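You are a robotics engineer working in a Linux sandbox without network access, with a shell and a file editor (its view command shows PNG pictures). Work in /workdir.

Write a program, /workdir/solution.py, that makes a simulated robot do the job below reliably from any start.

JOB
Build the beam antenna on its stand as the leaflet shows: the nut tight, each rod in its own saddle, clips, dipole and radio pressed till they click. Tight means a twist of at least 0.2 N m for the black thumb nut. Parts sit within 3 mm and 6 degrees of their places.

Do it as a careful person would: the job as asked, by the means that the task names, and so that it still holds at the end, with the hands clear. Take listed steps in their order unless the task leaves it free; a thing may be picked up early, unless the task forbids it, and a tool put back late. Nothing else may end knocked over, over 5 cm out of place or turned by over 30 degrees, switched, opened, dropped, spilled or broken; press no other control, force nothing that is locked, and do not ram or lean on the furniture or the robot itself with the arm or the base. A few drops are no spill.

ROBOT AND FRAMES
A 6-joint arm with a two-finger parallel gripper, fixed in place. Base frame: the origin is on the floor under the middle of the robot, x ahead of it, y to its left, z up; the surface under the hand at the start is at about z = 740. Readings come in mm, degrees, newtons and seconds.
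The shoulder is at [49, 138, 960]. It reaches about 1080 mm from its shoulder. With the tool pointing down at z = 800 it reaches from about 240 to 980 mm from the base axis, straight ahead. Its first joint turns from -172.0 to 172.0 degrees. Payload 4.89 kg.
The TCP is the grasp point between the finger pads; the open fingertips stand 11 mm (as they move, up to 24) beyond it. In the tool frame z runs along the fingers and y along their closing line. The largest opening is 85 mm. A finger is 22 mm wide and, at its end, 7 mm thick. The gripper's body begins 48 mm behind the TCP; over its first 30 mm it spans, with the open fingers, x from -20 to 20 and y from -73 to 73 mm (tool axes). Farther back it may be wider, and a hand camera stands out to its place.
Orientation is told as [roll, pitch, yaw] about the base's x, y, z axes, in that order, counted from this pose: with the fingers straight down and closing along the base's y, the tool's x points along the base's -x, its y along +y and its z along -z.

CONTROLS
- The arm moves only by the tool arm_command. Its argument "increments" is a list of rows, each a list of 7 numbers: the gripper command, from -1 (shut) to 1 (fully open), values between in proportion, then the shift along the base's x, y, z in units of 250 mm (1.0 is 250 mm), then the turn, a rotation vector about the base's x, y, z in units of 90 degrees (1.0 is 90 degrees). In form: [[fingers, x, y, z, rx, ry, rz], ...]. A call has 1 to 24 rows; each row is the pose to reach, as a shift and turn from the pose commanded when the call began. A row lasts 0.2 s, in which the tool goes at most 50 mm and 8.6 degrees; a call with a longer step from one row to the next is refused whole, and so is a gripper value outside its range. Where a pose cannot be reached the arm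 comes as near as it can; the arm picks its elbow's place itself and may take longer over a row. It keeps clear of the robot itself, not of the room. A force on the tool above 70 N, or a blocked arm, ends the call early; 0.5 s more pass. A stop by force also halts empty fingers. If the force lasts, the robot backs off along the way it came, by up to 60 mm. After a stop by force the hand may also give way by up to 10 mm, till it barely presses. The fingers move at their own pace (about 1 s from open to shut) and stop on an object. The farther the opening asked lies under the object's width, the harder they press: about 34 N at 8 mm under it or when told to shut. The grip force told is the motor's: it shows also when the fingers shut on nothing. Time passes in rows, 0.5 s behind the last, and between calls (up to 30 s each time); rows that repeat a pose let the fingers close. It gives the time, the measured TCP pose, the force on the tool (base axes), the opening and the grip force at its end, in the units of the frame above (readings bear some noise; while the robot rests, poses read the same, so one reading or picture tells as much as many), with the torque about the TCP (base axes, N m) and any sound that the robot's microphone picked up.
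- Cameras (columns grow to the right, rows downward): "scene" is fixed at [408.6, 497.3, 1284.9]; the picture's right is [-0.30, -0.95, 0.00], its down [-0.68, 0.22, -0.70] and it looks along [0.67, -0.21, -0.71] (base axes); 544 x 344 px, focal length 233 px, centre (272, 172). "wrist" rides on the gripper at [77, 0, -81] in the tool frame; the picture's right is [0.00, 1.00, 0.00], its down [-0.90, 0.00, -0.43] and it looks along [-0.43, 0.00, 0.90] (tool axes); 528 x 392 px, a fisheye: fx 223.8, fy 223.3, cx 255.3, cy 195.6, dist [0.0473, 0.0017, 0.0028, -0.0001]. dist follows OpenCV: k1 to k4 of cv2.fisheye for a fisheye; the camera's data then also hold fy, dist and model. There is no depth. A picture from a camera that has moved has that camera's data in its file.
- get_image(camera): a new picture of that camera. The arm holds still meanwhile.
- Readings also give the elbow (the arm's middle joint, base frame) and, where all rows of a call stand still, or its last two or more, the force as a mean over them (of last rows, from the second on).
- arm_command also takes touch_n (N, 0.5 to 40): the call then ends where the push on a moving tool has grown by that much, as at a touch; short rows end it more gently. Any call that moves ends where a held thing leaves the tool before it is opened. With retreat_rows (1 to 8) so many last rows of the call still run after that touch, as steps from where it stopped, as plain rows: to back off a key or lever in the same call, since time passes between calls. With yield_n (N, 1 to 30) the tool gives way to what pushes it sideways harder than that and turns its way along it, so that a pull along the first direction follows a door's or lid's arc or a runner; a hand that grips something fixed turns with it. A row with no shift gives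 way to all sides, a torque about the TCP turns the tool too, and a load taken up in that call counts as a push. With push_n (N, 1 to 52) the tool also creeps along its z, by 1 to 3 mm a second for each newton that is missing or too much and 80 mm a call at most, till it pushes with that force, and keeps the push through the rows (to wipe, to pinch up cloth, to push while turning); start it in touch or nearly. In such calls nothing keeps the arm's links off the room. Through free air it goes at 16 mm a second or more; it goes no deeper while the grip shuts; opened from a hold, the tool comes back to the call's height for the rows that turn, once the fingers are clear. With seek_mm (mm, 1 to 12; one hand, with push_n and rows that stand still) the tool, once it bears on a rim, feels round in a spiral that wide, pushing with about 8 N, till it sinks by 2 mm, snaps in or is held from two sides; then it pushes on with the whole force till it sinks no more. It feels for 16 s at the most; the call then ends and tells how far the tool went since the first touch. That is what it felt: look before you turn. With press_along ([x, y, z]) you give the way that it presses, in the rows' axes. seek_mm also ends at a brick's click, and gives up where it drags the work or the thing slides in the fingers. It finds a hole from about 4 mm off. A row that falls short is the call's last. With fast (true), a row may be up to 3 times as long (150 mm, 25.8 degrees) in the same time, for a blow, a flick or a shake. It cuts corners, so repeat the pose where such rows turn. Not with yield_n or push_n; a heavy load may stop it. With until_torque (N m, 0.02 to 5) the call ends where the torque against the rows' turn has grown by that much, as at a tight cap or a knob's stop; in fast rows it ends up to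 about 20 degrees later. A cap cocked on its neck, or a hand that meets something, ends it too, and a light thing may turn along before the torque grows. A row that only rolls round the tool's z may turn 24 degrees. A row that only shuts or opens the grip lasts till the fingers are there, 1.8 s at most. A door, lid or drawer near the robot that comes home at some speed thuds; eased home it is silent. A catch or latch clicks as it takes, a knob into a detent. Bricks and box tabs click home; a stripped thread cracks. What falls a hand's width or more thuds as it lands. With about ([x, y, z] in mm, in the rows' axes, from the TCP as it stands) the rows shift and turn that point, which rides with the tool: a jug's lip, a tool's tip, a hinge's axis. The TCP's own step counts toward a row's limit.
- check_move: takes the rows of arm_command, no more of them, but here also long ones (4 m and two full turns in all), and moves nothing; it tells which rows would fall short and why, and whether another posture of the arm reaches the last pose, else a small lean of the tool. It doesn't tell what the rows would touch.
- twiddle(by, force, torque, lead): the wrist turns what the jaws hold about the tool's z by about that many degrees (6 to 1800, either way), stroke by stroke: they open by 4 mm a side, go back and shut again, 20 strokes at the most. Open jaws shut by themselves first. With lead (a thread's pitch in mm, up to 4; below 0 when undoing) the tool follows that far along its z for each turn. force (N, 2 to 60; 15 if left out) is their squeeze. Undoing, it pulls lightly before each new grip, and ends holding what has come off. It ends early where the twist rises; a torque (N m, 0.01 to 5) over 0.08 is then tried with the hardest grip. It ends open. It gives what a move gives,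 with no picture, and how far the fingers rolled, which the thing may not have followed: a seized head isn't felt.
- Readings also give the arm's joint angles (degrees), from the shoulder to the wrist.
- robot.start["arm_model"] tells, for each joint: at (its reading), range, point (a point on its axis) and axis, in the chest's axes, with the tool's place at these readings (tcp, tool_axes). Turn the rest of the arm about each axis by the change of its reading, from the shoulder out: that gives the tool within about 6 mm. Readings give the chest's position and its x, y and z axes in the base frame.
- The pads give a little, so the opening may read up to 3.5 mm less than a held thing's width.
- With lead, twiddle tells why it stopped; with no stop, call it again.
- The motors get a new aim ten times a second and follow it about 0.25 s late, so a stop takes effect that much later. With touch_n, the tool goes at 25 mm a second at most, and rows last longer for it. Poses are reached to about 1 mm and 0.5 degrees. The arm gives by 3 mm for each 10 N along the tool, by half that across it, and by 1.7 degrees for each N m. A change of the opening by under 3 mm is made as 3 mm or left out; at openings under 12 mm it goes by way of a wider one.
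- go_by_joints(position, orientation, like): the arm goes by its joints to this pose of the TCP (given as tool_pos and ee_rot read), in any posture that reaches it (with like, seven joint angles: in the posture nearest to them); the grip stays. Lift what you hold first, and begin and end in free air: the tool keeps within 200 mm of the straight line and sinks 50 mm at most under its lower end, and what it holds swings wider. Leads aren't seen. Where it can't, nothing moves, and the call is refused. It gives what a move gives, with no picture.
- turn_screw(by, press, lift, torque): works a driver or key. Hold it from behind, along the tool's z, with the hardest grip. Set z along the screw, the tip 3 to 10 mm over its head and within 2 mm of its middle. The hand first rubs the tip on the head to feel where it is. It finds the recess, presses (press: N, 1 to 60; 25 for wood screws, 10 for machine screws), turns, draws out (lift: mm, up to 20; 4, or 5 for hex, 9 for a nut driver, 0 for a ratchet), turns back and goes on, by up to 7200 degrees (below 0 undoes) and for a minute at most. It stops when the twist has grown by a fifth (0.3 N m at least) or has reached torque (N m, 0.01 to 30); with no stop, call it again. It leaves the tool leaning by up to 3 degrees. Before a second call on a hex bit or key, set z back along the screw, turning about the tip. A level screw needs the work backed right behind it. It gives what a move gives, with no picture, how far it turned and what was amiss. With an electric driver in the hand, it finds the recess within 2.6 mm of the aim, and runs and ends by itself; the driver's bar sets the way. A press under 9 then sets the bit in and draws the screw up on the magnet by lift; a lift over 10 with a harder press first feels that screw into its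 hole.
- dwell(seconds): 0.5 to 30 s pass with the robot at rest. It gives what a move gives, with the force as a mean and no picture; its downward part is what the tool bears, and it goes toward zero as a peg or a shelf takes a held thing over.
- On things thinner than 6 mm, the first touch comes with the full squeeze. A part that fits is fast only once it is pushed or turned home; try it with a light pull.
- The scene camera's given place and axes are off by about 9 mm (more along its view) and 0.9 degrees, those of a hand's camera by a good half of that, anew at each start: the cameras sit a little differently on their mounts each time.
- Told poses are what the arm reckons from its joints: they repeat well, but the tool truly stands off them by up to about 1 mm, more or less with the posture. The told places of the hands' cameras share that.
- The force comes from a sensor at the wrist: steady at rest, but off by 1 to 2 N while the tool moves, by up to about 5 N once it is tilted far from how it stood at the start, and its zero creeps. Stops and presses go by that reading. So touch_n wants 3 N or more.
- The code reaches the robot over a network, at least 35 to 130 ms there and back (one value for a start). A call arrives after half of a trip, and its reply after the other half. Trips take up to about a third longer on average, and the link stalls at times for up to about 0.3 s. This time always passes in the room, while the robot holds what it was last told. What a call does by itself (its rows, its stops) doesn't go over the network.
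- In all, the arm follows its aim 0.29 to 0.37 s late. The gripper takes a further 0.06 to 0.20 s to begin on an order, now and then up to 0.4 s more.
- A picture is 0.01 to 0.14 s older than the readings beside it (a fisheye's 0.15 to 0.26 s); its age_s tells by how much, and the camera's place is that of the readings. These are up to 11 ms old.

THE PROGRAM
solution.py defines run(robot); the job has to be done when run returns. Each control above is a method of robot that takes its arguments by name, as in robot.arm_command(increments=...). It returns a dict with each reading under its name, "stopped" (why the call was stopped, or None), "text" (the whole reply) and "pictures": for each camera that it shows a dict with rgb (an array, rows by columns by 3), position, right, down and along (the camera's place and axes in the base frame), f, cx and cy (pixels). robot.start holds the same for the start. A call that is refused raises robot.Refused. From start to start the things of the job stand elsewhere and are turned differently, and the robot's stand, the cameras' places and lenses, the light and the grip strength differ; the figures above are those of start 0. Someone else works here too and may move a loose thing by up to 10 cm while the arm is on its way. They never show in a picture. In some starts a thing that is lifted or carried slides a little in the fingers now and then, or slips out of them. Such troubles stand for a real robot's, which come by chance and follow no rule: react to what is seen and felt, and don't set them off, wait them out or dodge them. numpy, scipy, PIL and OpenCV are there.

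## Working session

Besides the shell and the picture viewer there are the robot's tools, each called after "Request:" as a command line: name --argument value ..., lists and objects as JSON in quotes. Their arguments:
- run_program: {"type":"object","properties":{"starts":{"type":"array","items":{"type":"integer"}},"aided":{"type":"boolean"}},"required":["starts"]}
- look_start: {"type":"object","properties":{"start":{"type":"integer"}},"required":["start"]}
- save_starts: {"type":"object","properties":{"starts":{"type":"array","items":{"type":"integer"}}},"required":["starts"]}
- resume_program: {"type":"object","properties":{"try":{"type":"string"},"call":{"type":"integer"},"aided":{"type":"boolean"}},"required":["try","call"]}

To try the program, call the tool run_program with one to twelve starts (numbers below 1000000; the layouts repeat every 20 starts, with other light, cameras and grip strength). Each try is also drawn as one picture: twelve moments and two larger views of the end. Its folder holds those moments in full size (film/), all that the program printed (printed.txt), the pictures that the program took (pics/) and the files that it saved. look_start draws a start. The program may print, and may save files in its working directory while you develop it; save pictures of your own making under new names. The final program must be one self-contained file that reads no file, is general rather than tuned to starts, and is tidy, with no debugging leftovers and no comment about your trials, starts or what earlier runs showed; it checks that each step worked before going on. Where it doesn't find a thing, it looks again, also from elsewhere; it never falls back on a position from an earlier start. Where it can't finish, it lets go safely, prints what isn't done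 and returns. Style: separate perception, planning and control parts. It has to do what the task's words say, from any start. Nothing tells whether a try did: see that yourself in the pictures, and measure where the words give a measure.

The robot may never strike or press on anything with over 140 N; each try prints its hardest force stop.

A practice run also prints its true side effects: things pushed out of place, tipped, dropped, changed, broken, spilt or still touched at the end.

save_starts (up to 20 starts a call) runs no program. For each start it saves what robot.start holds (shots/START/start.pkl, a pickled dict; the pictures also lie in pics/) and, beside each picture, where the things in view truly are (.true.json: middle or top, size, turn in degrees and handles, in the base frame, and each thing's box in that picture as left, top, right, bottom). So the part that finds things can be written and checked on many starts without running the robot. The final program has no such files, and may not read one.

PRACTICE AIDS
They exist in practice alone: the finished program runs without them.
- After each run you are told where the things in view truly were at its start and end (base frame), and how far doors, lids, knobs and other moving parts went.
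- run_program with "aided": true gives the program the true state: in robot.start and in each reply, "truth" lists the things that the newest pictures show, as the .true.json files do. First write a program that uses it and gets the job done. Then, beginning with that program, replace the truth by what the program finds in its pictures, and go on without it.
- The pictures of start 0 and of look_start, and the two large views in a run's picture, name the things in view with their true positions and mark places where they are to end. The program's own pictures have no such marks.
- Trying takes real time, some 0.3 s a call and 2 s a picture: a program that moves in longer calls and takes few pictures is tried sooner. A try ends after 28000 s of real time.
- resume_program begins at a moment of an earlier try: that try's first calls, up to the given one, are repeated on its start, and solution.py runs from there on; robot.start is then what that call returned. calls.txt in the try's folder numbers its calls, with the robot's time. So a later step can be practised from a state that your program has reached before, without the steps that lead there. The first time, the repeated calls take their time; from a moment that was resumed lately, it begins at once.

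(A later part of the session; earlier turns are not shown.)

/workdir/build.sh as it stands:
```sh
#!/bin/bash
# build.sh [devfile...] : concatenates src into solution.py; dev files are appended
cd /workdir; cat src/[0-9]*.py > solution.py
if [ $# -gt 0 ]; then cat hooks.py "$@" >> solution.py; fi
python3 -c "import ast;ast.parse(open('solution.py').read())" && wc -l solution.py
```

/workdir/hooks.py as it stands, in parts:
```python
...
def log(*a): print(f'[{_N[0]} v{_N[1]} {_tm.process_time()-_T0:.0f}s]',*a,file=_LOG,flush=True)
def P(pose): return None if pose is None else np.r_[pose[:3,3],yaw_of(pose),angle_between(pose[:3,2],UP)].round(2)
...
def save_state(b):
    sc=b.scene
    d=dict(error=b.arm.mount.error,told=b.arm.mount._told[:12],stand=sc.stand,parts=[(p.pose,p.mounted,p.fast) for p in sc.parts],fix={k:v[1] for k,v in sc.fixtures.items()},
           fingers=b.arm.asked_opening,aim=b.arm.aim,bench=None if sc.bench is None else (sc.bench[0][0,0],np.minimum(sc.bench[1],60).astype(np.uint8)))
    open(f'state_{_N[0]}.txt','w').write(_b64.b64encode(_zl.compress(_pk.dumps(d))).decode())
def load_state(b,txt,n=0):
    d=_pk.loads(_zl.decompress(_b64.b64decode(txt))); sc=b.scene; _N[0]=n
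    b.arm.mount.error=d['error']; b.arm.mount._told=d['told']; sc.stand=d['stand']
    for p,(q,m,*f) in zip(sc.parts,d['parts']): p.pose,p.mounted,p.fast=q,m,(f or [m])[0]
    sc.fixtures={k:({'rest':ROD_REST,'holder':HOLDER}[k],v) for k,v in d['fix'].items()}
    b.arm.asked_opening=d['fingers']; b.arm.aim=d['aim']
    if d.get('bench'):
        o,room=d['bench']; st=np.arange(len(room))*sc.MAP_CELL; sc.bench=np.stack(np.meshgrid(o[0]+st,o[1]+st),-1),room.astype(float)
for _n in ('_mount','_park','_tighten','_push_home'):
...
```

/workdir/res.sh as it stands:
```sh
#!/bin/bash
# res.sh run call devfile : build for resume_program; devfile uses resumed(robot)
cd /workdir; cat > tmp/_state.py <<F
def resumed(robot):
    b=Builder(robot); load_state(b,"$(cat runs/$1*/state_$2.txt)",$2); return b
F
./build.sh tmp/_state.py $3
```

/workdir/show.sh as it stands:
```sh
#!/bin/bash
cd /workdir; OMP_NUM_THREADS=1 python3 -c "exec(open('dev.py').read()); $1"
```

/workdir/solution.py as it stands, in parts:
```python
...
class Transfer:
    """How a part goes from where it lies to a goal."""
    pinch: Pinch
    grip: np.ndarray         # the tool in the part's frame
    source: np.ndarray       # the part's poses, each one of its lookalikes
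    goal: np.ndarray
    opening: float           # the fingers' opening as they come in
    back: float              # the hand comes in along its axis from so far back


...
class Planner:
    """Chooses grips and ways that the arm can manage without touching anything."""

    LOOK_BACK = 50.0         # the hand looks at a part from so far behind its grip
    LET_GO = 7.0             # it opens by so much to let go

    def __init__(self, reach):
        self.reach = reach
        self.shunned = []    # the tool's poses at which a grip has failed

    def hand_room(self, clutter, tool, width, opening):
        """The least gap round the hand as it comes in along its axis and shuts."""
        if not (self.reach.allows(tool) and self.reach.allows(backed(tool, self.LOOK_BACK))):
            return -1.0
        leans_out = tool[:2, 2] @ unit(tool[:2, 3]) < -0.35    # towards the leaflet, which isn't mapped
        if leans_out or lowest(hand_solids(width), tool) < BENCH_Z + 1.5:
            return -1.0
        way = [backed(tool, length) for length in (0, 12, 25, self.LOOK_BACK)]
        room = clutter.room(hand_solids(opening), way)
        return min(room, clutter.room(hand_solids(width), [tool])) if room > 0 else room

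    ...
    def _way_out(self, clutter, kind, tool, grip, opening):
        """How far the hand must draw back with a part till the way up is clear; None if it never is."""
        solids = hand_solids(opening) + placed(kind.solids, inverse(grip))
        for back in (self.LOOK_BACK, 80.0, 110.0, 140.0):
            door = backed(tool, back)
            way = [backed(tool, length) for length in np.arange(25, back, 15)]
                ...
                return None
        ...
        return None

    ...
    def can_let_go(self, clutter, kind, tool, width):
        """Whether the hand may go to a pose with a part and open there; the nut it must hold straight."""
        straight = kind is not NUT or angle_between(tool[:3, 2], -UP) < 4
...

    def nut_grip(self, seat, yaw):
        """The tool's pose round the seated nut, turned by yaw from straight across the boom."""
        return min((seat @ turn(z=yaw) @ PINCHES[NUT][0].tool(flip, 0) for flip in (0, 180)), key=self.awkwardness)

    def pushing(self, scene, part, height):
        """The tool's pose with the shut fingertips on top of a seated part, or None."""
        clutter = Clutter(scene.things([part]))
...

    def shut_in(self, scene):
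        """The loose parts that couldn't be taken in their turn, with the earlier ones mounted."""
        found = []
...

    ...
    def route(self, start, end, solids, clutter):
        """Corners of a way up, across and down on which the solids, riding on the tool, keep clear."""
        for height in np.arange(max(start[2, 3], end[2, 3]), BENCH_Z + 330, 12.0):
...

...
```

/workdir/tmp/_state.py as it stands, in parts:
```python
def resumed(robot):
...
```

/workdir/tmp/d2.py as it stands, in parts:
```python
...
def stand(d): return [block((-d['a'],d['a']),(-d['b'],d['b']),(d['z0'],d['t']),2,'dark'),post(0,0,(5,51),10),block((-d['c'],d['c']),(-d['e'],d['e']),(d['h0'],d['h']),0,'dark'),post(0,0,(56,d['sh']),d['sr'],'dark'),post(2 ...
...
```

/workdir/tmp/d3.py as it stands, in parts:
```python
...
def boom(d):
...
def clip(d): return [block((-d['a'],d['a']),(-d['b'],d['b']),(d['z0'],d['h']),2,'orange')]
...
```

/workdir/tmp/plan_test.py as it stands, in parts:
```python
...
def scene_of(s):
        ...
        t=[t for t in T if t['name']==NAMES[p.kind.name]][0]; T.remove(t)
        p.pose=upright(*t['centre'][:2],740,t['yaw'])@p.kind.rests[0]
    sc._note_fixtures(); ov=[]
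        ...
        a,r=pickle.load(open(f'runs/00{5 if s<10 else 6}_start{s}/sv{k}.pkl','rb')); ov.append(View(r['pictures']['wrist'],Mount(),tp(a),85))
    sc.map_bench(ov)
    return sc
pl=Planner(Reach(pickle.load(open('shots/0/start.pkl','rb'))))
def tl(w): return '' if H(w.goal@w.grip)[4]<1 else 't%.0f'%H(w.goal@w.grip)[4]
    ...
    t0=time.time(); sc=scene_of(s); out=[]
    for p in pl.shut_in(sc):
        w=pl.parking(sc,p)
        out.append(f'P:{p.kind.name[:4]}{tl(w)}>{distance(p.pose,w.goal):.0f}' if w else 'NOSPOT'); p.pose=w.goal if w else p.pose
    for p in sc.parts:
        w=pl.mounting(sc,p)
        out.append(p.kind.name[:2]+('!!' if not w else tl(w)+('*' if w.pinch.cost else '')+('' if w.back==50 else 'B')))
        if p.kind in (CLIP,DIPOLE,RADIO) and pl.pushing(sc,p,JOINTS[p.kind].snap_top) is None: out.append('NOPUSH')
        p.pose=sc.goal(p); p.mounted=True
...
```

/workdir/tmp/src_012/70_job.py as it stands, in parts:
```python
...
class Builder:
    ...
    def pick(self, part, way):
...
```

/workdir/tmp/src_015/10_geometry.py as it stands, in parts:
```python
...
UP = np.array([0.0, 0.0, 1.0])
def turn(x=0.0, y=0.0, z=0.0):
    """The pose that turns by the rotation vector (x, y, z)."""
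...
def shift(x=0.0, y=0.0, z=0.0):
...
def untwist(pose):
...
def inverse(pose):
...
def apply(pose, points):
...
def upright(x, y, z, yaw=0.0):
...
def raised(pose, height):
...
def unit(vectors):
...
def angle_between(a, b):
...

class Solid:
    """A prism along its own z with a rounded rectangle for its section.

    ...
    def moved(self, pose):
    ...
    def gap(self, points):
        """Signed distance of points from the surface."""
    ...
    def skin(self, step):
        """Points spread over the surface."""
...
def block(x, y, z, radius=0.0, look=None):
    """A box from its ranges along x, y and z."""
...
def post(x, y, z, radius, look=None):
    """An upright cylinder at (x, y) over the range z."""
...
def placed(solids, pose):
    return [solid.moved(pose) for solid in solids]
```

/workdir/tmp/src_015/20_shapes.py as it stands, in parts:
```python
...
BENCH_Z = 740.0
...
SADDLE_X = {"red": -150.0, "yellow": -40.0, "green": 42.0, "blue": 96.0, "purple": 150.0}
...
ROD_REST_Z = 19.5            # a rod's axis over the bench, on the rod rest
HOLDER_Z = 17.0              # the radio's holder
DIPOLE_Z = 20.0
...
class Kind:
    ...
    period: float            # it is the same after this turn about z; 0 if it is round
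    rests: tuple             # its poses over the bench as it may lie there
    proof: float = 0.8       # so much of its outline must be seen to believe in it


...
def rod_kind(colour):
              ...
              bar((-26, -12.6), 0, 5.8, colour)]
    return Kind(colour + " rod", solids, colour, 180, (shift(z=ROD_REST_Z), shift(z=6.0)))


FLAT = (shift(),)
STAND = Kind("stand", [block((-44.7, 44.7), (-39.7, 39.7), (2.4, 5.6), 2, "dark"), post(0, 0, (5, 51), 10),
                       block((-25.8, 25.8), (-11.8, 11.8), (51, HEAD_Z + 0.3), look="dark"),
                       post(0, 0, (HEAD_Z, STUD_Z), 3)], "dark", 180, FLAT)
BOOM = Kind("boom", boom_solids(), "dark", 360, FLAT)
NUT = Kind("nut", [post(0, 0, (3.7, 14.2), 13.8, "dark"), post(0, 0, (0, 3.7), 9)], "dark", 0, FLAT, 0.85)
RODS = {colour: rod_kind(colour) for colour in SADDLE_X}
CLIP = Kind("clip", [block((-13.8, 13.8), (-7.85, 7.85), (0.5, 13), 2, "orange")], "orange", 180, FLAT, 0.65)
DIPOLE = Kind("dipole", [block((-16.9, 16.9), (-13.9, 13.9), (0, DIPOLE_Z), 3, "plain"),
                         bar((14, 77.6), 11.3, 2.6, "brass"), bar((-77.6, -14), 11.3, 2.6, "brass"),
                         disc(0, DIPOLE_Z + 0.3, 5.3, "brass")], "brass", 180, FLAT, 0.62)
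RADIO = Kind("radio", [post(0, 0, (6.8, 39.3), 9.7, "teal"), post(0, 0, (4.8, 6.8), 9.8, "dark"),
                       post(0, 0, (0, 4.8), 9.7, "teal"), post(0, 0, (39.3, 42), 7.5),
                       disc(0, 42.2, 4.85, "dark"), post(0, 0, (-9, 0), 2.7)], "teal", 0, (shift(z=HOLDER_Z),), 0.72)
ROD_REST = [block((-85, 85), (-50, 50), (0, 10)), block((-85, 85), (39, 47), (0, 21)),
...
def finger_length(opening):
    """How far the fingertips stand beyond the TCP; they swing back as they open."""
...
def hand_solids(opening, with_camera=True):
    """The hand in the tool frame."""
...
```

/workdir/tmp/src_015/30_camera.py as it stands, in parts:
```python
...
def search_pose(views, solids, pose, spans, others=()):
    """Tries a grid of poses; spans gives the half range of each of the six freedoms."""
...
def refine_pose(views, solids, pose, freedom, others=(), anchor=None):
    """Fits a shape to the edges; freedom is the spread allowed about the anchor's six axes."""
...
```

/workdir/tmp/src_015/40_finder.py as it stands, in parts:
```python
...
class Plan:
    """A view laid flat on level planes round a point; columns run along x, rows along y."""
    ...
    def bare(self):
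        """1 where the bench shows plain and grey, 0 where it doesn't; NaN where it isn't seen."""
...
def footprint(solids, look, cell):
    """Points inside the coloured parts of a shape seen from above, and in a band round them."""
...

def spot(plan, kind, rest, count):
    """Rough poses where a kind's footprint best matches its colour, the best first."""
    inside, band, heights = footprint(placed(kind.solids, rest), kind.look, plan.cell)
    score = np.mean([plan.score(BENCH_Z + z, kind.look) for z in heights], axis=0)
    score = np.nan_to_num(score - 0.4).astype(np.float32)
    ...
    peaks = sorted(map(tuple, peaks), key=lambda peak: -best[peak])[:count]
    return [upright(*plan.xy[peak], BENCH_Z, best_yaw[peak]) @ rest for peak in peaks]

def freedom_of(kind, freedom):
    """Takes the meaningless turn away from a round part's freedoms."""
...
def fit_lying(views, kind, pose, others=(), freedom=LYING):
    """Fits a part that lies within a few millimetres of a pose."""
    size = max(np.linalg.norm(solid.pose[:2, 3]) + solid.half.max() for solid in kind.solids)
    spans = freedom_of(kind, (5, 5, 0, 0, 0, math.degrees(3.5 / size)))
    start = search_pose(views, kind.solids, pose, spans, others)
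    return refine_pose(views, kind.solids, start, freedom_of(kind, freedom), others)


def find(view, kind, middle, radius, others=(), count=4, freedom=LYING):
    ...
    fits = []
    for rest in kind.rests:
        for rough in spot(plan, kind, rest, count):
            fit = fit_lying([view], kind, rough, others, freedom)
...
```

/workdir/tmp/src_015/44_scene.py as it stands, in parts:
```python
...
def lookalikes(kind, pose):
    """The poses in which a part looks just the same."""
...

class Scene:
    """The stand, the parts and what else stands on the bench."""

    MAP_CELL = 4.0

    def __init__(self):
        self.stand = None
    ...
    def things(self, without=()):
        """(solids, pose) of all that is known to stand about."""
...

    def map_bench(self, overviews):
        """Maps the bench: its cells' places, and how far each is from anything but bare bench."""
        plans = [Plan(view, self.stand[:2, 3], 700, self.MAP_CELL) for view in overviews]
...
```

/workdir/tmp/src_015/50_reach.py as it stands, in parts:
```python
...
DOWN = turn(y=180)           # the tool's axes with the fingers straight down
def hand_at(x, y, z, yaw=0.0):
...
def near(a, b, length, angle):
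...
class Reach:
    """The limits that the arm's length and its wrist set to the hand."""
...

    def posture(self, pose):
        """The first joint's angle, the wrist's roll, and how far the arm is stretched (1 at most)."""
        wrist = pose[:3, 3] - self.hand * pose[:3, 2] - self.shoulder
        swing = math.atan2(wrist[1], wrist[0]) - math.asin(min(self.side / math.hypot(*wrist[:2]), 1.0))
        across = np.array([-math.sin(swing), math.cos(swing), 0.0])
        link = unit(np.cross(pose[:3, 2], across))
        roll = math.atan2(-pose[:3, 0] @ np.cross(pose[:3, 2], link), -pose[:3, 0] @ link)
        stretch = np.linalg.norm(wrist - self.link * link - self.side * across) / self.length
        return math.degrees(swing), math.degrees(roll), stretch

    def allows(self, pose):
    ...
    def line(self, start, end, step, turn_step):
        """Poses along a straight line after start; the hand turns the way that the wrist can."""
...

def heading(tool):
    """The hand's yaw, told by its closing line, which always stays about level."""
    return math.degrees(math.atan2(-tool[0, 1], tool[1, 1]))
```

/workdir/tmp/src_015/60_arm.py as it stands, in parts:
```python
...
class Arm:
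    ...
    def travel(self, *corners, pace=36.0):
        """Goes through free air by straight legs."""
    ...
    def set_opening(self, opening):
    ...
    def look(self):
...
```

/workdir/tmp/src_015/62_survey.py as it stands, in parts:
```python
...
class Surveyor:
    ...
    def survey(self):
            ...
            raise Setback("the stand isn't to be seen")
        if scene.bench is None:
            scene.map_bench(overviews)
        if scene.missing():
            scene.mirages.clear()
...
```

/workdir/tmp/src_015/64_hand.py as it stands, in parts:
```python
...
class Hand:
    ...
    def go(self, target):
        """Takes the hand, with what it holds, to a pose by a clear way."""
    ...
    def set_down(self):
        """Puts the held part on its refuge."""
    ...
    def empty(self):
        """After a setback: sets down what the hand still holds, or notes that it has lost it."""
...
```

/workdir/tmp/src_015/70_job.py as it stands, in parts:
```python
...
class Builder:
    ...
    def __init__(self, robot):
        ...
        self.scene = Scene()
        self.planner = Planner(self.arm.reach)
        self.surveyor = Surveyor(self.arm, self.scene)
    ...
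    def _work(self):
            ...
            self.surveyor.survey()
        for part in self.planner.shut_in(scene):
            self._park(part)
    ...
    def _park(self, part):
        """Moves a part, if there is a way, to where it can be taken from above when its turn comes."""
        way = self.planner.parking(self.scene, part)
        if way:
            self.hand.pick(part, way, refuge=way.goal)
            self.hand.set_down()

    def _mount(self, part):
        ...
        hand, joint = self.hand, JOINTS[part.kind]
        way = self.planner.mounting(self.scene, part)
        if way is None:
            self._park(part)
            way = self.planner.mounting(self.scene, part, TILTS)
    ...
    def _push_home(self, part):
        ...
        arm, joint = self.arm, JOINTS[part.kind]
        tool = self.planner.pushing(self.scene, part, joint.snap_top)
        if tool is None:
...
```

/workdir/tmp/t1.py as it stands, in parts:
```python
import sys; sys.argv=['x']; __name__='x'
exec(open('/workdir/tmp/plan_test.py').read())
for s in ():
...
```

View /workdir/tmp/a.png

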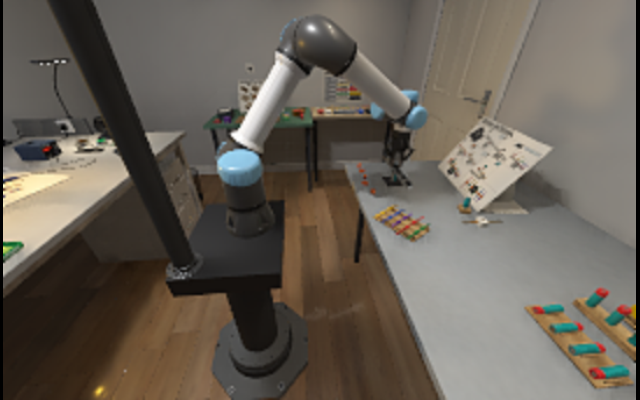

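```bash
cd /workdir && python3 - <<'E'
import re
def sub(f,a,b):
    s=open(f).read(); assert s.count(a)==1,(f,a,s.count(a)); open(f,'w').write(s.replace(a,b))
f='src/10_geometry.py'
sub(f,'''class Solid:
''','''def lean_of(pose):
    """How far a part is from standing upright."""
    return angle_between(pose[:3, 2], UP)


class Solid:
''')
sub(f,'''    return [solid.moved(pose) for solid in solids]
''','''    return [solid.moved(pose) for solid in solids]


def lowest(solids, pose):
    return min(solid.pose[2, 3] - np.abs(solid.pose[2, :3]) @ solid.half for solid in placed(solids, pose))
''')
f='src/20_shapes.py'
sub(f,'''    rests: tuple             # its poses over the bench as it may lie there
    proof: float = 0.8       # so much of its outline must be seen to believe in it
''','''    rests: tuple             # the poses in which it can lie on the bench, the most upright first
    proof: float = 0.8       # so much of its outline must be seen to believe in it
    heights: tuple = (0.0,)  # it is first sought upright at these heights over the bench


def rest(height, x=0.0, y=0.0):
    return shift(z=height) @ turn(x, y)
''')
sub(f,'180, (shift(z=ROD_REST_Z), shift(z=6.0)))','180, (rest(6),), heights=(ROD_REST_Z, 6.0))')
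sub(f,'FLAT = (shift(),)\n','')
sub(f,'"dark", 180, FLAT)','"dark", 180, ())')
sub(f,'"dark", 360, FLAT)','"dark", 360, (rest(0), rest(10, x=90), rest(10, x=-90)))')
sub(f,'post(0, 0, (0, 3.7), 9)], "dark", 0, FLAT, 0.85)','post(0, 0, (0, 3.7), 9)],\n           "dark", 0, (rest(0), rest(14, y=90), rest(14, y=180)), 0.85)')
sub(f,'2, "orange")], "orange", 180, FLAT, 0.65)','2, "orange")],\n            "orange", 180, (rest(0), rest(8, x=90), rest(14, y=90), rest(13, x=180)), 0.65)')
sub(f,'5.3, "brass")], "brass", 180, FLAT, 0.62)','5.3, "brass")],\n              "brass", 180, (rest(0), rest(17, y=90), rest(DIPOLE_Z, y=180)), 0.62)')
sub(f,'2.7)], "teal", 0, (shift(z=HOLDER_Z),), 0.72)','2.7)],\n             "teal", 0, (rest(10, y=90),), 0.72, (HOLDER_Z,))')
f='src/40_finder.py'
sub(f,'def spot(plan, kind, rest, count):','def spot(plan, kind, height, count):')
sub(f,'''    inside, band, heights = footprint(placed(kind.solids, rest), kind.look, plan.cell)
    score = np.mean([plan.score(BENCH_Z + z, kind.look) for z in heights], axis=0)''','''    inside, band, levels = footprint(kind.solids, kind.look, plan.cell)
    score = np.mean([plan.score(BENCH_Z + height + z, kind.look) for z in levels], axis=0)''')
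sub(f,'BENCH_Z, best_yaw[peak]) @ rest for','BENCH_Z + height, best_yaw[peak]) for')
sub(f,'''    for rest in kind.rests:
        for rough in spot(plan, kind, rest, count):''','''    for height in kind.heights:
        for rough in spot(plan, kind, height, count):''')
sub(f,'''    size = max(np.linalg.norm(solid.pose[:2, 3]) + solid.half.max() for solid in kind.solids)
    spans = freedom_of(kind, (5, 5, 0, 0, 0, math.degrees(3.5 / size)))
    start = search_pose(views, kind.solids, pose, spans, others)
    return refine_pose(views, kind.solids, start, freedom_of(kind, freedom), others)
''','''    level = shift(*pose[:3, 3])
    tumble = inverse(level) @ pose
    solids = placed(kind.solids, tumble)
    size = max(np.linalg.norm(solid.pose[:2, 3]) + solid.half.max() for solid in solids)
    mask = freedom_of(kind, np.ones(6)) if lean_of(pose) < 10 else 1.0
    start = search_pose(views, solids, level, mask * np.array([5, 5, 0, 0, 0, math.degrees(3.5 / size)]), others)
    fit = refine_pose(views, solids, start, mask * freedom, others)
    return replace(fit, pose=fit.pose @ tumble)
''')
f='src/50_reach.py'
sub(f,'''    def posture(self, pose):
        """The first joint's angle, the wrist's roll, and how far the arm is stretched (1 at most)."""
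        wrist = pose[:3, 3] - self.hand * pose[:3, 2] - self.shoulder
        swing = math.atan2(wrist[1], wrist[0]) - math.asin(min(self.side / math.hypot(*wrist[:2]), 1.0))
        across = np.array([-math.sin(swing), math.cos(swing), 0.0])
        link = unit(np.cross(pose[:3, 2], across))
        roll = math.atan2(-pose[:3, 0] @ np.cross(pose[:3, 2], link), -pose[:3, 0] @ link)
        stretch = np.linalg.norm(wrist - self.link * link - self.side * across) / self.length
        return math.degrees(swing), math.degrees(roll), stretch
''','''    def wrist(self, pose):
        """The wrist's frame for a tool pose: x along its link, y along the arm's level axes."""
        middle = pose[:3, 3] - self.hand * pose[:3, 2]
        x, y, _ = middle - self.shoulder
        swing = math.atan2(y, x) - math.asin(min(self.side / math.hypot(x, y), 1.0))
        across = np.array([-math.sin(swing), math.cos(swing), 0.0])
        link = unit(np.cross(pose[:3, 2], across))
        frame = shift(*middle)
        frame[:3, :3] = np.c_[link, across, np.cross(link, across)]
        return frame

    def wrist_solids(self):
        return [block((-self.link - 50, 50), (-self.side - 55, 50), (-50, 50))]

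    def posture(self, pose):
        """The first joint's angle, the wrist's roll, and how far the arm is stretched (1 at most)."""
        wrist = self.wrist(pose)
        link = wrist[:3, 0]
        roll = math.atan2(-pose[:3, 0] @ np.cross(pose[:3, 2], link), -pose[:3, 0] @ link)
        stretch = np.linalg.norm(apply(wrist, (-self.link, -self.side, 0)) - self.shoulder) / self.length
        return heading(wrist), math.degrees(roll), stretch
''')
sub(f,'''def heading(tool):
    """The hand's yaw, told by its closing line, which always stays about level."""
    return math.degrees(math.atan2(-tool[0, 1], tool[1, 1]))
''','''def heading(tool):
    """The hand's yaw, told by its closing line, which stays nearly level."""
    return math.degrees(math.atan2(-tool[0, 1], tool[1, 1]))


def slant(tool):
    """How far the fingers are from pointing straight down."""
    return 180 - lean_of(tool)
''')
E
cat > src/51_grips.py <<'E'

# ----------------------------------------------------------------------------
# Planning: how the parts can be gripped.
# ----------------------------------------------------------------------------

@dataclass(frozen=True)
class Pinch:
    """A pair of faces by which a part can be taken."""
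    point: tuple
    closing: float           # 0 closes along the part's y, 90 along its x
    width: float
    depths: tuple            # how far past the point the fingertips may go: down, sideways and up
    cost: float = 0.0

    def tool(self, flip, tilt):
        """The tool's pose in the part's frame, swung by tilt about the closing line.

        The fingertips stop short of the sides that they point to, for on these the part may stand.
        """
        way = np.array([math.sin(math.radians(tilt)), math.cos(math.radians(tilt))])
        depths = np.array([self.depths[1], self.depths[0 if way[1] > 0 else 2]]) - 11 * np.abs(way[::-1])
        facing = np.abs(way) > 0.45
        tip = np.sign(way) * depths if facing.all() else way * depths[facing] / np.abs(way[facing])
        return (shift(*self.point) @ turn(z=self.closing + flip) @ DOWN @ shift(tip[0], 0, tip[1])
                @ turn(y=tilt) @ shift(z=-finger_length(self.width)))


MAKESHIFT = 5.0              # a pinch that costs so much serves only to shift a part or turn it over
PINCHES = {
    BOOM: ([Pinch((x, 0, 9), 0, 20, (6, 14, 0), abs(x) / 6) for x in (0, 12, -12)]
           + [Pinch((SADDLE_X[colour], 0, 20), 90, 28, (3.5, 8, 0), MAKESHIFT) for colour in ("green", "yellow")]),
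    NUT: [Pinch((0, 0, 9), 0, 28, (4, 12, 3))],
    CLIP: [Pinch((0, 0, 8), 0, 16, (3, 12, 3)), Pinch((0, 0, 6.5), 90, 28, (4.5, 6, 4.5), 2)],
    DIPOLE: ([Pinch((0, 0, 11), 90, 34, (6, 12, 6))]
             + [Pinch((x, 0, 10), 0, 28, (8, 6, 8), MAKESHIFT) for x in (11, -11)]),
    RADIO: [Pinch((0, 0, 24), 0, 20, (7, 8, 10)), Pinch((0, 0, 36), 0, 20, (8, 8, 3), MAKESHIFT),
            Pinch((0, 0, 8), 0, 20, (3, 8, 10), MAKESHIFT)],
    **{rod: [Pinch((0, side * y, 0), 90, width, (4, 14, 4), cost) for side in (1, -1) for y, width, cost in
             ((23.5, 12, 0), (30, 12, 2), (16, 12, MAKESHIFT), (8, 12, MAKESHIFT), (48, 6, MAKESHIFT + 3))]
       for rod in RODS.values()},
}


@lru_cache(maxsize=None)
def surface_points(solids):
    return np.vstack([solid.skin(3.0) for solid in solids])


class Clutter:
    """All that stands in the way, as points."""

    def __init__(self, things):
        self.points = np.vstack([apply(pose, surface_points(tuple(solids))) for solids, pose in things])

    def room(self, solids, poses, enough=12.0):
        """The least gap that solids leave to the clutter at these poses, up to `enough`."""
        middles = np.array([solid.pose[:3, 3] for solid in solids])
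        spans = np.array([np.abs(solid.pose[:3, :3]) @ solid.half for solid in solids]) + enough
        least = enough
        for pose in poses:
            local = apply(inverse(pose), self.points)
            local = local[((local > (middles - spans).min(0)) & (local < (middles + spans).max(0))).all(1)]
            for solid in solids if len(local) else ():
                least = min(least, solid.gap(local).min())
            if least < 0:
                break
        return least


@lru_cache(maxsize=None)
def grips_of(kind, swing, makeshift=False):
    """(pinch, the tool in the part's frame) for the grips that are swung no further than this."""
    part = Clutter([(kind.solids, shift())])
    tilts = [tilt for tilt in range(-165, 181, 15) if abs(tilt) <= swing]
    grips = [(pinch, pinch.tool(flip, tilt)) for pinch in PINCHES[kind] if makeshift or pinch.cost < MAKESHIFT
             for flip in (0, 180) for tilt in tilts]
    return [(pinch, grip) for pinch, grip in grips if part.room(hand_solids(pinch.width + 4), [grip]) > 1.0]

E
cat > src/52_planner.py <<'E'

# ----------------------------------------------------------------------------
# Planning: picks, paths and parking places.
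# ----------------------------------------------------------------------------

NUT_STROKE = 76.0            # longer strokes would sweep the fingers into the saddles


@dataclass
class Transfer:
    """How a part goes from where it lies to a goal."""
    pinch: Pinch
    grip: np.ndarray         # the tool in the part's frame
    source: np.ndarray       # the part's pose, or one of its lookalikes
    opening: float           # the fingers' opening as they come in
    back: float              # the hand comes in along its axis from so far back
    cost: float
    goal: np.ndarray = None


def backed(tool, length):
    return tool @ shift(z=-length)


class Planner:
    """Chooses grips and ways that the arm can manage without touching anything."""

    LOOK_BACK = 50.0         # the hand looks at a part from so far behind its grip
    LET_GO = 7.0             # it opens by so much to let go
    SLANT = 64.0             # and slants by so much at most

    def __init__(self, reach, scene):
        self.reach, self.scene = reach, scene
        self.shunned = []    # the tool's poses at which a grip has failed

    def _arm_fits(self, clutter, tool):
        """Whether the arm reaches a pose with its wrist clear of the bench and all on it."""
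        if slant(tool) > self.SLANT or not self.reach.allows(tool):
            return False
        if slant(tool) < 20:
            return True
        wrist, solids = self.reach.wrist(tool), self.reach.wrist_solids()
        leans_out = tool[:2, 2] @ unit(tool[:2, 3]) < -0.3
        return (lowest(solids, wrist) > BENCH_Z + 25 and clutter.room(solids, [wrist]) > 10 and
                (not leans_out or self.scene.bench.open_at(placed(hand_solids(0), tool) + placed(solids, wrist))))

    def hand_room(self, clutter, tool, width, opening):
        """The least gap round the hand as it comes in along its axis and shuts."""
        way = [backed(tool, length) for length in (0, 12, 25, self.LOOK_BACK)]
        if not (self._arm_fits(clutter, tool) and self._arm_fits(clutter, way[-1])
                and min(lowest(hand_solids(gap), tool) for gap in (width, opening)) > BENCH_Z + 1.0):
            return -1.0
        room = clutter.room(hand_solids(opening), way)
        return min(room, clutter.room(hand_solids(width), [tool])) if room > 0 else room

    def awkwardness(self, tool):
        """Favours an upright hand, and a wrist near its middle, which keeps the camera on the robot's side."""
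        return (self.reach.posture(tool)[1] / 90) ** 2 + slant(tool) / 8

    def _way_out(self, clutter, kind, tool, grip, opening):
        """How far the hand must draw back with a part till the way up is clear; None if it never is."""
        solids = hand_solids(opening) + placed(kind.solids, inverse(grip))
        for back in (self.LOOK_BACK, 80.0, 110.0, 140.0):
            door = backed(tool, back)
            way = [backed(tool, length) for length in np.arange(25, back, 15)]
            if not self._arm_fits(clutter, door) or clutter.room(solids, way) < 2:
                return None
            if clutter.room(solids, [raised(door, height) for height in range(0, 100, 15)]) >= 4:
                return back
        return None

    def picks(self, kind, pose, clutter, grips, least=2.0):
        """Yields the ways to take a part that lies at a pose, as transfers without a goal."""
        sources = [pose] if kind.period else lookalikes(kind, pose)[:6]
        for source, (pinch, grip) in itertools.product(sources, grips):
            tool = source @ grip
            for spare in (16.0, 9.0):
                opening = pinch.width + spare
                room = self.hand_room(clutter, tool, pinch.width, opening)
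                back = room >= least and self._way_out(clutter, kind, tool, grip, opening)
                if back:
                    cost = (pinch.cost + self.awkwardness(tool) + 6 / room + 8 / spare
                            + 10 * sum(near(tool, old, 6, 10) for old in self.shunned))
                    yield Transfer(pinch, grip, source, opening, back, cost)
                    break

    def _transfer(self, picks, goals, clutter):
        """The best of the picks by which a part can be brought to one of the goals, or None."""
        best = None
        for way in sorted(picks, key=lambda way: way.cost):
            for goal in goals if best is None or way.cost < best.cost else ():
                tool, width = goal @ way.grip, way.pinch.width
                room = self.hand_room(clutter, tool, width, width + self.LET_GO)
                cost = way.cost + self.awkwardness(tool) + 6 / max(room, 1e-3)
                descent = [raised(tool, height) for height in range(20, 100, 15)]
                if room >= 0.5 and (best is None or cost < best.cost) and clutter.room(hand_solids(width), descent) > 2:
                    best = replace(way, goal=goal, cost=cost)
        return best

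    def mounting(self, part, swing):
        """The way to bring a part straight to its seat, with the grip swung no further than this; else None."""
        goal, clutter = self.scene.goal(part), Clutter(self.scene.things([part]))
        goals = lookalikes(part.kind, goal)
        if part.kind is NUT:
            goals, swing = [goal @ turn(z=yaw + NUT_STROKE / 2) for yaw in (0, 180)], 0
        return self._transfer(self.picks(part.kind, part.pose, clutter, grips_of(part.kind, swing)), goals, clutter)

    def can_let_go(self, clutter, kind, tool, width):
        """Whether the hand may go to a pose with a part and open there; the nut it must hold straight."""
        straight = kind is not NUT or slant(tool) < 4
        return straight and self.hand_room(clutter, tool, width, width + self.LET_GO) >= 0

    def nut_grip(self, seat, yaw):
        """The tool's pose round the seated nut, turned by yaw from straight across the boom."""
        return min((seat @ turn(z=yaw) @ grip for _, grip in grips_of(NUT, 0)), key=self.awkwardness)

    def pushing(self, part, height):
        """The tool's pose with the shut fingertips on top of a seated part, or None."""
        clutter = Clutter(self.scene.things([part]))
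        top = self.scene.goal(part) @ shift(z=height)
        tools = [top @ turn(z=yaw) @ DOWN @ turn(y=tilt) @ shift(11 * np.sign(tilt), 0, -finger_length(0))
                 for tilt in (0, 15, -15, 30, -30) for yaw in (0, 90, 180, 270)]
        return min((tool for tool in tools if self.hand_room(clutter, tool, 0.0, 0.0) >= 1),
                   key=self.awkwardness, default=None)

    def shut_in(self):
        """The loose parts that couldn't be taken in their turn, with the earlier ones mounted."""
        scene, found = self.scene, []
        for turn_number, part in enumerate(scene.parts):
            if not part.mounted and part.pose is not None and part is not scene.boom:
                earlier = scene.parts[:turn_number]
                clutter = Clutter(scene.things([part, *earlier]) + [(p.kind.solids, scene.goal(p)) for p in earlier])
                if not any(self.picks(part.kind, part.pose, clutter, next_grips(part.kind, part.pose), least=3.0)):
                    found.append(part)
        return found

    def _free_places(self, part, rest):
        """Places on the bare bench, the nearest first: for each, the poses in which a part is easy to take."""
        scene, kind = self.scene, part.kind
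        clutter = Clutter(scene.things([part]) + [(p.kind.solids, scene.goal(p)) for p in scene.parts])
        crowd = cKDTree(clutter.points[:, :2])
        outline = surface_points(tuple(kind.solids))[::7]
        tried = [np.full(2, np.inf)]
        for spot in sorted(scene.bench.spots(), key=lambda spot: np.linalg.norm(spot - part.pose[:2, 3])):
            if np.linalg.norm(tried - spot, axis=1).min() < 45:
                continue
            poses = [upright(*spot, BENCH_Z, heading(part.pose) + yaw) @ rest for yaw in range(0, 360, 45)]
            poses = [pose for pose in poses for points in [apply(pose, outline)[:, :2]]
                     if scene.bench.room(points).min() > 20 and crowd.query(points)[0].min() > 32]
            if poses:
                tried.append(spot)
                yield [pose for pose in poses if any(self.picks(kind, pose, clutter, next_grips(kind, pose), 8.0))]

    def parking(self, part):
        """The way to bring a part to a free place on the bench, as upright as may be; else None."""
        kind, clutter = part.kind, Clutter(self.scene.things([part]))
        picks = list(self.picks(kind, part.pose, clutter, grips_of(kind, 180, True)))
        for rest in kind.rests:
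            fitting = [way for way in picks if slant(rest @ way.grip) < self.SLANT]
            for poses in itertools.islice(self._free_places(part, rest), 10 if fitting else 0):
                way = self._transfer(fitting, poses, clutter)
                if way:
                    return way
        return None

    def route(self, start, end, solids, clutter):
        """Corners of a way up, across and down on which the solids, riding on the tool, keep clear."""
        floor = BENCH_Z + 170 if max(slant(start), slant(end)) > 20 else BENCH_Z
        for height in np.arange(max(start[2, 3], end[2, 3], floor), BENCH_Z + 330, 12.0):
            over_start, over_end = (raised(pose, height - pose[2, 3]) for pose in (start, end))
            across = self.reach.line(over_start, over_end, 14.0, 6.0)
            if lowest(solids, over_start) > BENCH_Z + 12 and clutter.room(solids, across) >= 12:
                break
        return over_start, over_end, end


def next_grips(kind, pose):
    """The grips that bring a part nearer to its seat: from above if it is upright, else those that turn it."""
    return grips_of(kind, 0) if lean_of(pose) < 10 else grips_of(kind, 15 * round(lean_of(pose) / 15 - 2), True)

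E
```

```text
(no output)
```

```bash
cd /workdir && cat > tmp/ed.py <<'E'
def sub(f,a,b):
    f='/workdir/'+f; s=open(f).read(); assert s.count(a)==1,(f,a,s.count(a)); open(f,'w').write(s.replace(a,b))
def cut(f,a,b,new=''):
    f='/workdir/'+f; s=open(f).read(); assert s.count(a)==1,(f,a,s.count(a)); i=s.index(a); j=s.index(b,i) if b else len(s); open(f,'w').write(s[:i]+new+s[j:])
E
python3 - <<'E'
exec(open('/workdir/tmp/ed.py').read())
f='src/52_planner.py'
sub(f,'''        sources = [pose] if kind.period else lookalikes(kind, pose)[:6]
        for source, (pinch, grip) in itertools.product(sources, grips):''','''        for source, (pinch, grip) in itertools.product(lookalikes(kind, pose), grips):''')
sub(f,'''    return grips_of(kind, 0) if lean_of(pose) < 10 else grips_of(kind, 15 * round(lean_of(pose) / 15 - 2), True)''',
'''    swing = max(15 * round(lean_of(pose) / 15) - 30, 0)
    return grips_of(kind, swing, swing > 0)''')
f='src/44_scene.py'
sub(f,'''    MAP_CELL = 4.0

''','')
cut(f,'''
    def map_bench(''','\n\nSEATED')
sub(f,'''class Scene:
''','''class Bench:
    """A map of where the bench has been seen bare."""

    CELL = 4.0
    RADIUS = 700.0

    def __init__(self, middle):
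        self.corner = middle - self.RADIUS
        self.bare = self._room = self._open = False

    def add(self, overviews):
        votes = np.array([Plan(view, self.corner + self.RADIUS, self.RADIUS, self.CELL).bare() for view in overviews])
        self.bare |= np.nansum(votes, axis=0) > 0.6 * np.maximum(np.isfinite(votes).sum(0), 1)
        patches = ndimage.label(ndimage.binary_opening(self.bare, iterations=3))[0]
        bench = patches == np.argmax(np.bincount(patches.ravel())[1:]) + 1
        self._room = ndimage.distance_transform_edt(bench) * self.CELL
        spread = ndimage.distance_transform_edt(~bench) * self.CELL < 80
        self._open = ndimage.distance_transform_edt(spread) * self.CELL >= 80

    def _at(self, chart, points):
        cells = np.clip(np.rint((points[..., :2] - self.corner) / self.CELL).astype(int), 0, len(chart) - 1)
        return chart[cells[..., 1], cells[..., 0]]

    def room(self, points):
        """How far points are from anything but bare bench."""
        return self._at(self._room, points)

    def spots(self):
        """Places with bare bench all round them."""
        return self.corner + 4 * self.CELL * np.argwhere(self._room[::4, ::4] > 35)[:, ::-1]

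    def under(self, points):
        """Which points have the bench under them, with no more than small things on it."""
        return self._at(self._open, points)

    def open_at(self, solids):
        """Whether solids keep clear of big things that, like the leaflet, lean back from where they stand."""
        points = np.vstack([solid.skin(40) for solid in solids])
        return self.under(points - np.outer(points[:, 2] - BENCH_Z, (0.36, 0, 0))).all()


class Scene:
''')
f='src/62_survey.py'
sub(f,'''        if scene.bench is None:
            scene.map_bench(overviews)
''','''        scene.bench = scene.bench or Bench(scene.stand[:2, 3])
        scene.bench.add(overviews)
''')
f='src/70_job.py'
sub(f,'Planner(self.arm.reach)','Planner(self.arm.reach, self.scene)')
sub(f,'shut_in(scene)','shut_in()')
sub(f,'pushing(self.scene, part,','pushing(part,')
sub(f,'''        """Moves a part, if there is a way, to where it can be taken from above when its turn comes."""
        way = self.planner.parking(self.scene, part)
        if way:
            self.hand.pick(part, way, refuge=way.goal)
            self.hand.set_down()
''','''        """Moves a part to a free place, turning it towards upright; tells whether there was a way."""
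        way = self.planner.parking(part)
        if way:
            self.hand.pick(part, way, refuge=way.goal)
            self.hand.set_down()
        return bool(way)

    def _way_to_seat(self, part):
        """Plans how a part gets to its seat; one that is shut in or has tumbled is first moved."""
        mounting = self.planner.mounting
        for _ in range(4):
            way = mounting(part, 0) or mounting(part, 60 if part.kind is RADIO else 15)
            if way or not self._park(part):
                break
        return way or mounting(part, 60)
''')
cut(f,'        way = self.planner.mounting(self.scene, part)\n','        if way is None:\n            self.scene.lose','        way = self._way_to_seat(part)\n')
f='hooks.py'
sub(f,"bench=None if sc.bench is None else (sc.bench[0][0,0],np.minimum(sc.bench[1],60).astype(np.uint8)))","bench=None if sc.bench is None else (sc.bench.corner,sc.bench.bare.astype(np.uint8)))")
sub(f,"o,room=d['bench']; st=np.arange(len(room))*sc.MAP_CELL; sc.bench=np.stack(np.meshgrid(o[0]+st,o[1]+st),-1),room.astype(float)",
"o,room=d['bench']; sc.bench=Bench(o+700); sc.bench.bare=room>0; sc.bench.add([])")
sub('tmp/plan_test.py',"@p.kind.rests[0]","@shift(z=p.kind.heights[0])")
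sub('tmp/plan_test.py',"sc.map_bench(ov)","sc.bench=Bench(sc.stand[:2,3]); sc.bench.add(ov)")
sub('tmp/plan_test.py',"pl=Planner(Reach(pickle.load(open('shots/0/start.pkl','rb'))))","RE=Reach(pickle.load(open('shots/0/start.pkl','rb')))")
sub('tmp/plan_test.py',"out=[]\n","out=[]; pl=Planner(RE,sc)\n")
sub('tmp/plan_test.py',"shut_in(sc)","shut_in()")
sub('tmp/plan_test.py',"parking(sc,p)","parking(p)")
sub('tmp/plan_test.py',"pl.mounting(sc,p)","pl.mounting(p,0) or pl.mounting(p,15)")
sub('tmp/plan_test.py',"pushing(sc,p,","pushing(p,")
E
export OMP_NUM_THREADS=1; (python3 tmp/plan_test.py 0 1 2 3 4 5 6 7 8 9 > tmp/o1 2>&1 &  python3 tmp/plan_test.py 10 11 12 13 14 15 16 17 18 19 > tmp/o2 2>&1; wait); cat tmp/o1 tmp/o2
```

```text
0 P:clip>215 P:dipo>195 bo nu re ye gr bl pu cl cl clt15 cl cl di ra 21s
1 P:clip>103 P:clip>157 P:clip>124 P:clip>176 bo nu re ye gr bl pu cl* cl cl cl cl di ra 26s
2 P:yell>216 P:clip>78 P:dipo>205 bo* nu re ye gr bl pu cl* clt15* clt15 cl cl di ra 38s
3 P:clip>235 P:clip>235 P:clip>279 P:clip>262 bo nu re ye gr bl pu cl cl cl cl cl di ra 23s
4 P:nut>80 P:yell>218 P:blue>218 P:purp>183 P:clip>267 P:clip>313 bo nu re ye gr bl pu cl* cl cl cl* cl di ra 79s
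5 P:clip>146 P:clip>65 P:clip>61 P:dipo>165 bo nu re ye gr bl pu cl clt15 clt15 cl cl di ra 27s
6 P:clip>58 P:clip>79 P:clip>61 P:clip>55 bo nu re ye gr bl pu cl* cl clt15 cl cl di ra 25s
7 P:clip>65 P:clip>69 P:clip>148 P:clip>97 P:dipo>165 bo nu re ye gr bl pu cl cl cl cl* cl di ra 25s
8 P:yell>208 P:blue>232 P:clip>100 P:clip>61 P:clip>168 bo nu re ye gr bl pu cl clt15 clt15 cl cl di ra 54s
9 P:nut>127 P:yell>252 P:clip>82 P:clip>75 bot15 nu ret15 ye gr bl pu clt15 cl cl cl cl* di ra 38s
10 P:nut>85 P:clip>108 P:clip>307 P:clip>287 P:clip>286 P:dipo>207 bot15 nu re ye gr bl pu cl* cl cl cl cl* di ra 39s
11 P:nut>101 P:clip>103 P:clip>70 P:clip>72 P:clip>79 P:clip>74 bo nu re ye gr bl pu cl clt15 cl cl cl di ra 41s
12 P:nut>121 P:clip>59 P:clip>204 P:clip>54 bo nu re ye gr bl pu cl* cl cl cl cl di ra 31s
13 P:clip>369 P:clip>199 P:clip>315 bo nu re ye gr bl pu cl* cl clt15* cl cl* di ra 22s
14 P:yell>205 P:clip>92 P:clip>93 bo nu re ye gr bl pu cl cl cl cl* cl* di ra 36s
15 P:clip>103 P:clip>162 P:clip>85 bo nu re ye gr bl pu cl cl cl cl cl* di ra 20s
16 P:clip>193 P:clip>66 P:clip>145 bo nu re ye gr bl pu cl clt15 cl cl cl di ra 24s
17 P:clip>85 P:clip>117 P:clip>155 bo nu re ye gr bl pu cl* cl cl cl cl di ra 19s
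18 P:clip>202 P:clip>252 bo nu re ye gr bl pu cl cl cl cl* cl* di ra 17s
19 P:clip>113 P:clip>125 P:dipo>123 bo nu re ye gr bl pu cl clt15 cl cl cl di ra 21s
```

```bash
cd /workdir && cat > tmp/t2.py <<'E'
import sys; __name__='x'
exec(open('/workdir/tmp/plan_test.py').read())
for s in (0,5,8):
    sc=scene_of(s); pl=Planner(RE,sc)
    for p in pl.shut_in(): w=pl.parking(p); p.pose=w.goal
    for p in sc.parts:
        if p.kind is CLIP and not pl.mounting(p,0):
            cl=Clutter(sc.things([p])); print(s,P(p.pose),sc.stand[:2,3])
            for pin,g in grips_of(CLIP,0):
                print('  ',pin.closing,[round(pl.hand_room(cl,p.pose@g,pin.width,pin.width+o),1) for o in (16,9)],pl._way_out(cl,CLIP,p.pose@g,g,pin.width+9),round(pl.hand_room(cl,sc.goal(p)@g,pin.width,pin.width+7),1))
        p.pose=sc.goal(p); p.mounted=True
E
OMP_NUM_THREADS=1 python3 tmp/t2.py
```

```text
0 [549. 534. 740. -68.   0.] [670. 390.]
   0 [np.float64(-4.1), np.float64(-4.1)] None 1.7
   0 [np.float64(-4.1), np.float64(-4.1)] None 1.7
   90 [12.0, 12.0] 50.0 -0.2
   90 [-1.0, -1.0] None -0.2
5 [537. 516. 740. -67.   0.] [670. 390.]
   0 [np.float64(-3.5), np.float64(-1.2)] None 1.7
   0 [np.float64(-3.5), np.float64(-1.2)] None 1.7
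   90 [np.float64(6.6), np.float64(10.1)] 50.0 -0.2
   90 [-1.0, -1.0] None -0.2
5 [ 551.  459.  740. -114.    0.] [670. 390.]
   0 [np.float64(-4.1), np.float64(-1.3)] None 1.7
   0 [np.float64(-4.1), np.float64(-1.3)] None 1.7
   90 [12.0, 12.0] 50.0 -0.2
   90 [np.float64(10.0), np.float64(10.0)] 50.0 -0.2
8 [ 496.  620.  740. -116.    0.] [620. 440.]
   0 [np.float64(-4.1), np.float64(-4.1)] None 1.7
   0 [np.float64(-4.1), np.float64(-4.1)] None 1.7
   90 [12.0, 12.0] 50.0 -0.2
   90 [12.0, 12.0] 50.0 -0.2
8 [512. 380. 740. -77.   0.] [620. 440.]
   0 [np.float64(-4.1), np.float64(-4.1)] None 1.7
   0 [np.float64(-4.1), np.float64(-4.1)] None 1.7
   90 [12.0, 12.0] 50.0 -0.2
   90 [-1.0, -1.0] None -0.2
```

```bash
cd /workdir && python3 - <<'E'
exec(open('/workdir/tmp/ed.py').read())
f='src/51_grips.py'
sub(f,'''    cost: float = 0.0
''','''    cost: float = 0.0
    swing: float = 180.0     # the hand may come from so far round the closing line
''')
sub(f,'''Pinch((0, 0, 6.5), 90, 28, (4.5, 6, 4.5), 2)],''','''Pinch((0, 0, 8), 90, 28, (4, 6, 3), 2, 15),
           Pinch((0, 0, 6.5), 90, 28, (4.5, 6, 4.5), MAKESHIFT)],''')
sub(f,'''    tilts = [tilt for tilt in range(-165, 181, 15) if abs(tilt) <= swing]
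''','')
sub(f,'for tilt in tilts]','for tilt in range(-165, 181, 15) if abs(tilt) <= min(swing, pinch.swing)]')
f='src/52_planner.py'
cut(f,'        picks = list(self.picks(kind, part.pose, clutter, grips_of(kind, 180','        return None\n\n    def route','''        for grips in (next_grips(kind, part.pose), grips_of(kind, 180, True)):
            picks = list(self.picks(kind, part.pose, clutter, grips))
            for rest in kind.rests:
                fitting = [way for way in picks if slant(rest @ way.grip) < self.SLANT]
                for poses in itertools.islice(self._free_places(part, rest), 10 if fitting else 0):
                    way = self._transfer(fitting, poses, clutter)
                    if way:
                        return way
''')
E
cat > tmp/t3.py <<'E'
# reachability of tumbled parts round the antenna
import sys; __name__='x'
exec(open('/workdir/tmp/plan_test.py').read())
name,n,s=sys.argv[1],int(sys.argv[2]),int(sys.argv[3]); rng=np.random.default_rng(1)
sc=scene_of(s); pl=Planner(RE,sc)
k={'clip':9,'radio':13,'dipole':12,'nut':1,'rod':4}[name]; part=sc.parts[k]
for i,p in enumerate(sc.parts):
    if i<k: p.pose=sc.goal(p); p.mounted=True
    elif i>k and p.kind is CLIP: p.pose=None
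cl=Clutter(sc.things([part])); im=np.zeros((330,480,3),np.uint8)
def px(q): q=apply(inverse(sc.stand),q); return (int(240-q[0]),int(165-q[1]))
for q in cl.points: cv2.circle(im,px(q),0,(90,90,90),-1)
ok=0;t0=time.time()
for _ in range(n):
    while True:
        pose=sc.stand@upright(rng.uniform(-190,190),rng.uniform(-120,120),0,rng.uniform(0,360))@part.kind.rests[rng.integers(len(part.kind.rests))]
        if cl.room(part.kind.solids,[pose])>0: break
    r=any(pl.picks(part.kind,pose,cl,grips_of(part.kind,180,True),float(sys.argv[4]))); ok+=r
    cv2.circle(im,px(apply(pose,part.kind.solids[0].pose[:3,3])),3,(0,255,0) if r else (0,0,255),-1)
print(name,ok,n,time.time()-t0); cv2.imwrite(f'tmp/r_{name}.png',im)
E
export OMP_NUM_THREADS=1; (python3 tmp/t3.py clip 300 11 1.5 & python3 tmp/t3.py radio 150 11 1.5; wait; python3 tmp/t3.py dipole 150 11 1.5 & python3 tmp/t3.py nut 100 11 1.5; wait); ./show.sh "tile([cv2.imread(f'tmp/r_{n}.png') for n in ('clip','radio','dipole','nut')],1000)"
```

```text
clip 167 300 124.31434845924377
radio 77 150 246.58019876480103
nut 86 100 45.629738569259644
dipole 74 150 95.26226878166199
```

View /workdir/tmp/a.png

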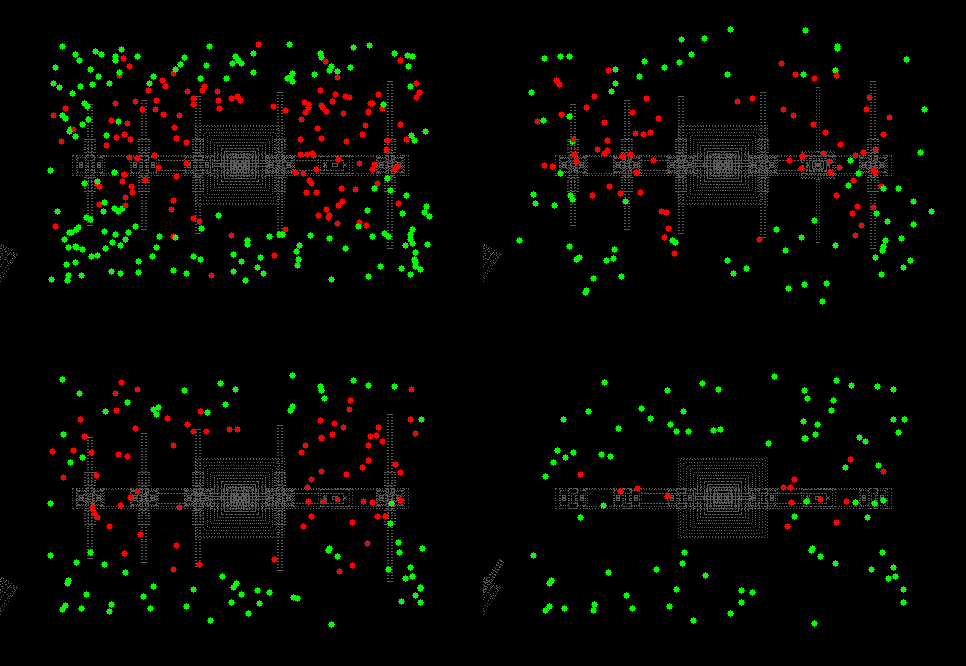

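```bash
cd /workdir
grep -n "PARK\|MOUNT" runs/015_start23*/log.txt | head -7; cat > tmp/e2.py <<'E'
def tumble(b,part,k):
    pl=b.planner; kind=part.kind; cl=Clutter(b.scene.things([part])); rest=kind.rests[k]
    picks=[w for w in pl.picks(kind,part.pose,cl,grips_of(kind,180,True)) if slant(rest@w.grip)<64]
    for poses in itertools.islice(pl._free_places(part,rest),10):
        way=pl._transfer(picks,poses,cl)
        if way: break
    log('TUMBLE',kind.name,k); b.hand.pick(part,way,refuge=way.goal); b.hand.set_down(); log('POSE',kind.name,untwist(part.pose))
def around(b,part):
    c=apply(part.pose,part.kind.solids[0].pose[:3,3])
    b.hand.go(hand_at(*c[:2],c[2]+110,0)); b.arm.set_opening(85)
    for yaw in (-100,0,100):
        b.arm.travel(hand_at(*c[:2],c[2]+110,yaw)@shift(-35,0),pace=45); b.arm.look()
        log('VIEW',part.kind.name,[(t['centre'],t['yaw'],t['tilt']) for t in b.arm.robot.img['truth'] if np.linalg.norm(np.array(t['centre'])-c)<25])
def run(robot):
    b=resumed(robot); P_=b.scene.parts
    for part,seq in ((P_[7],(1,3)),(P_[8],(2,)),(P_[1],(1,2)),(P_[12],(1,2)),(P_[13],(0,))):
        for k in seq:
            try:
                tumble(b,part,k); around(b,part)
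            except Exception as e:
                log('FAIL',_tb.format_exc()); b.hand.empty(); break
    save_state(b)
E
./res.sh 015_start23 68 tmp/e2.py
```

```text
27:[20 v10 22s] PARK clip [521.29 279.59 740.07  76.11   0.  ]
41:[32 v12 23s] PARK clip [538.13 209.61 739.97  89.06   0.  ]
55:[44 v14 25s] PARK clip [565.16 450.81 740.06  86.01   0.  ]
69:[56 v16 26s] PARK clip [536.24 384.43 740.05  63.39   0.  ]
83:[68 v18 27s] MOUNT boom [726.81 304.96 739.99 -91.21   0.  ]
103:[82 v21 29s] MOUNT nut [ 661.63 -178.74  739.97    0.      0.  ]
192:[162 v25 32s] MOUNT red rod [608.59 -25.73 759.49  89.2    0.  ]
1876 solution.py
```

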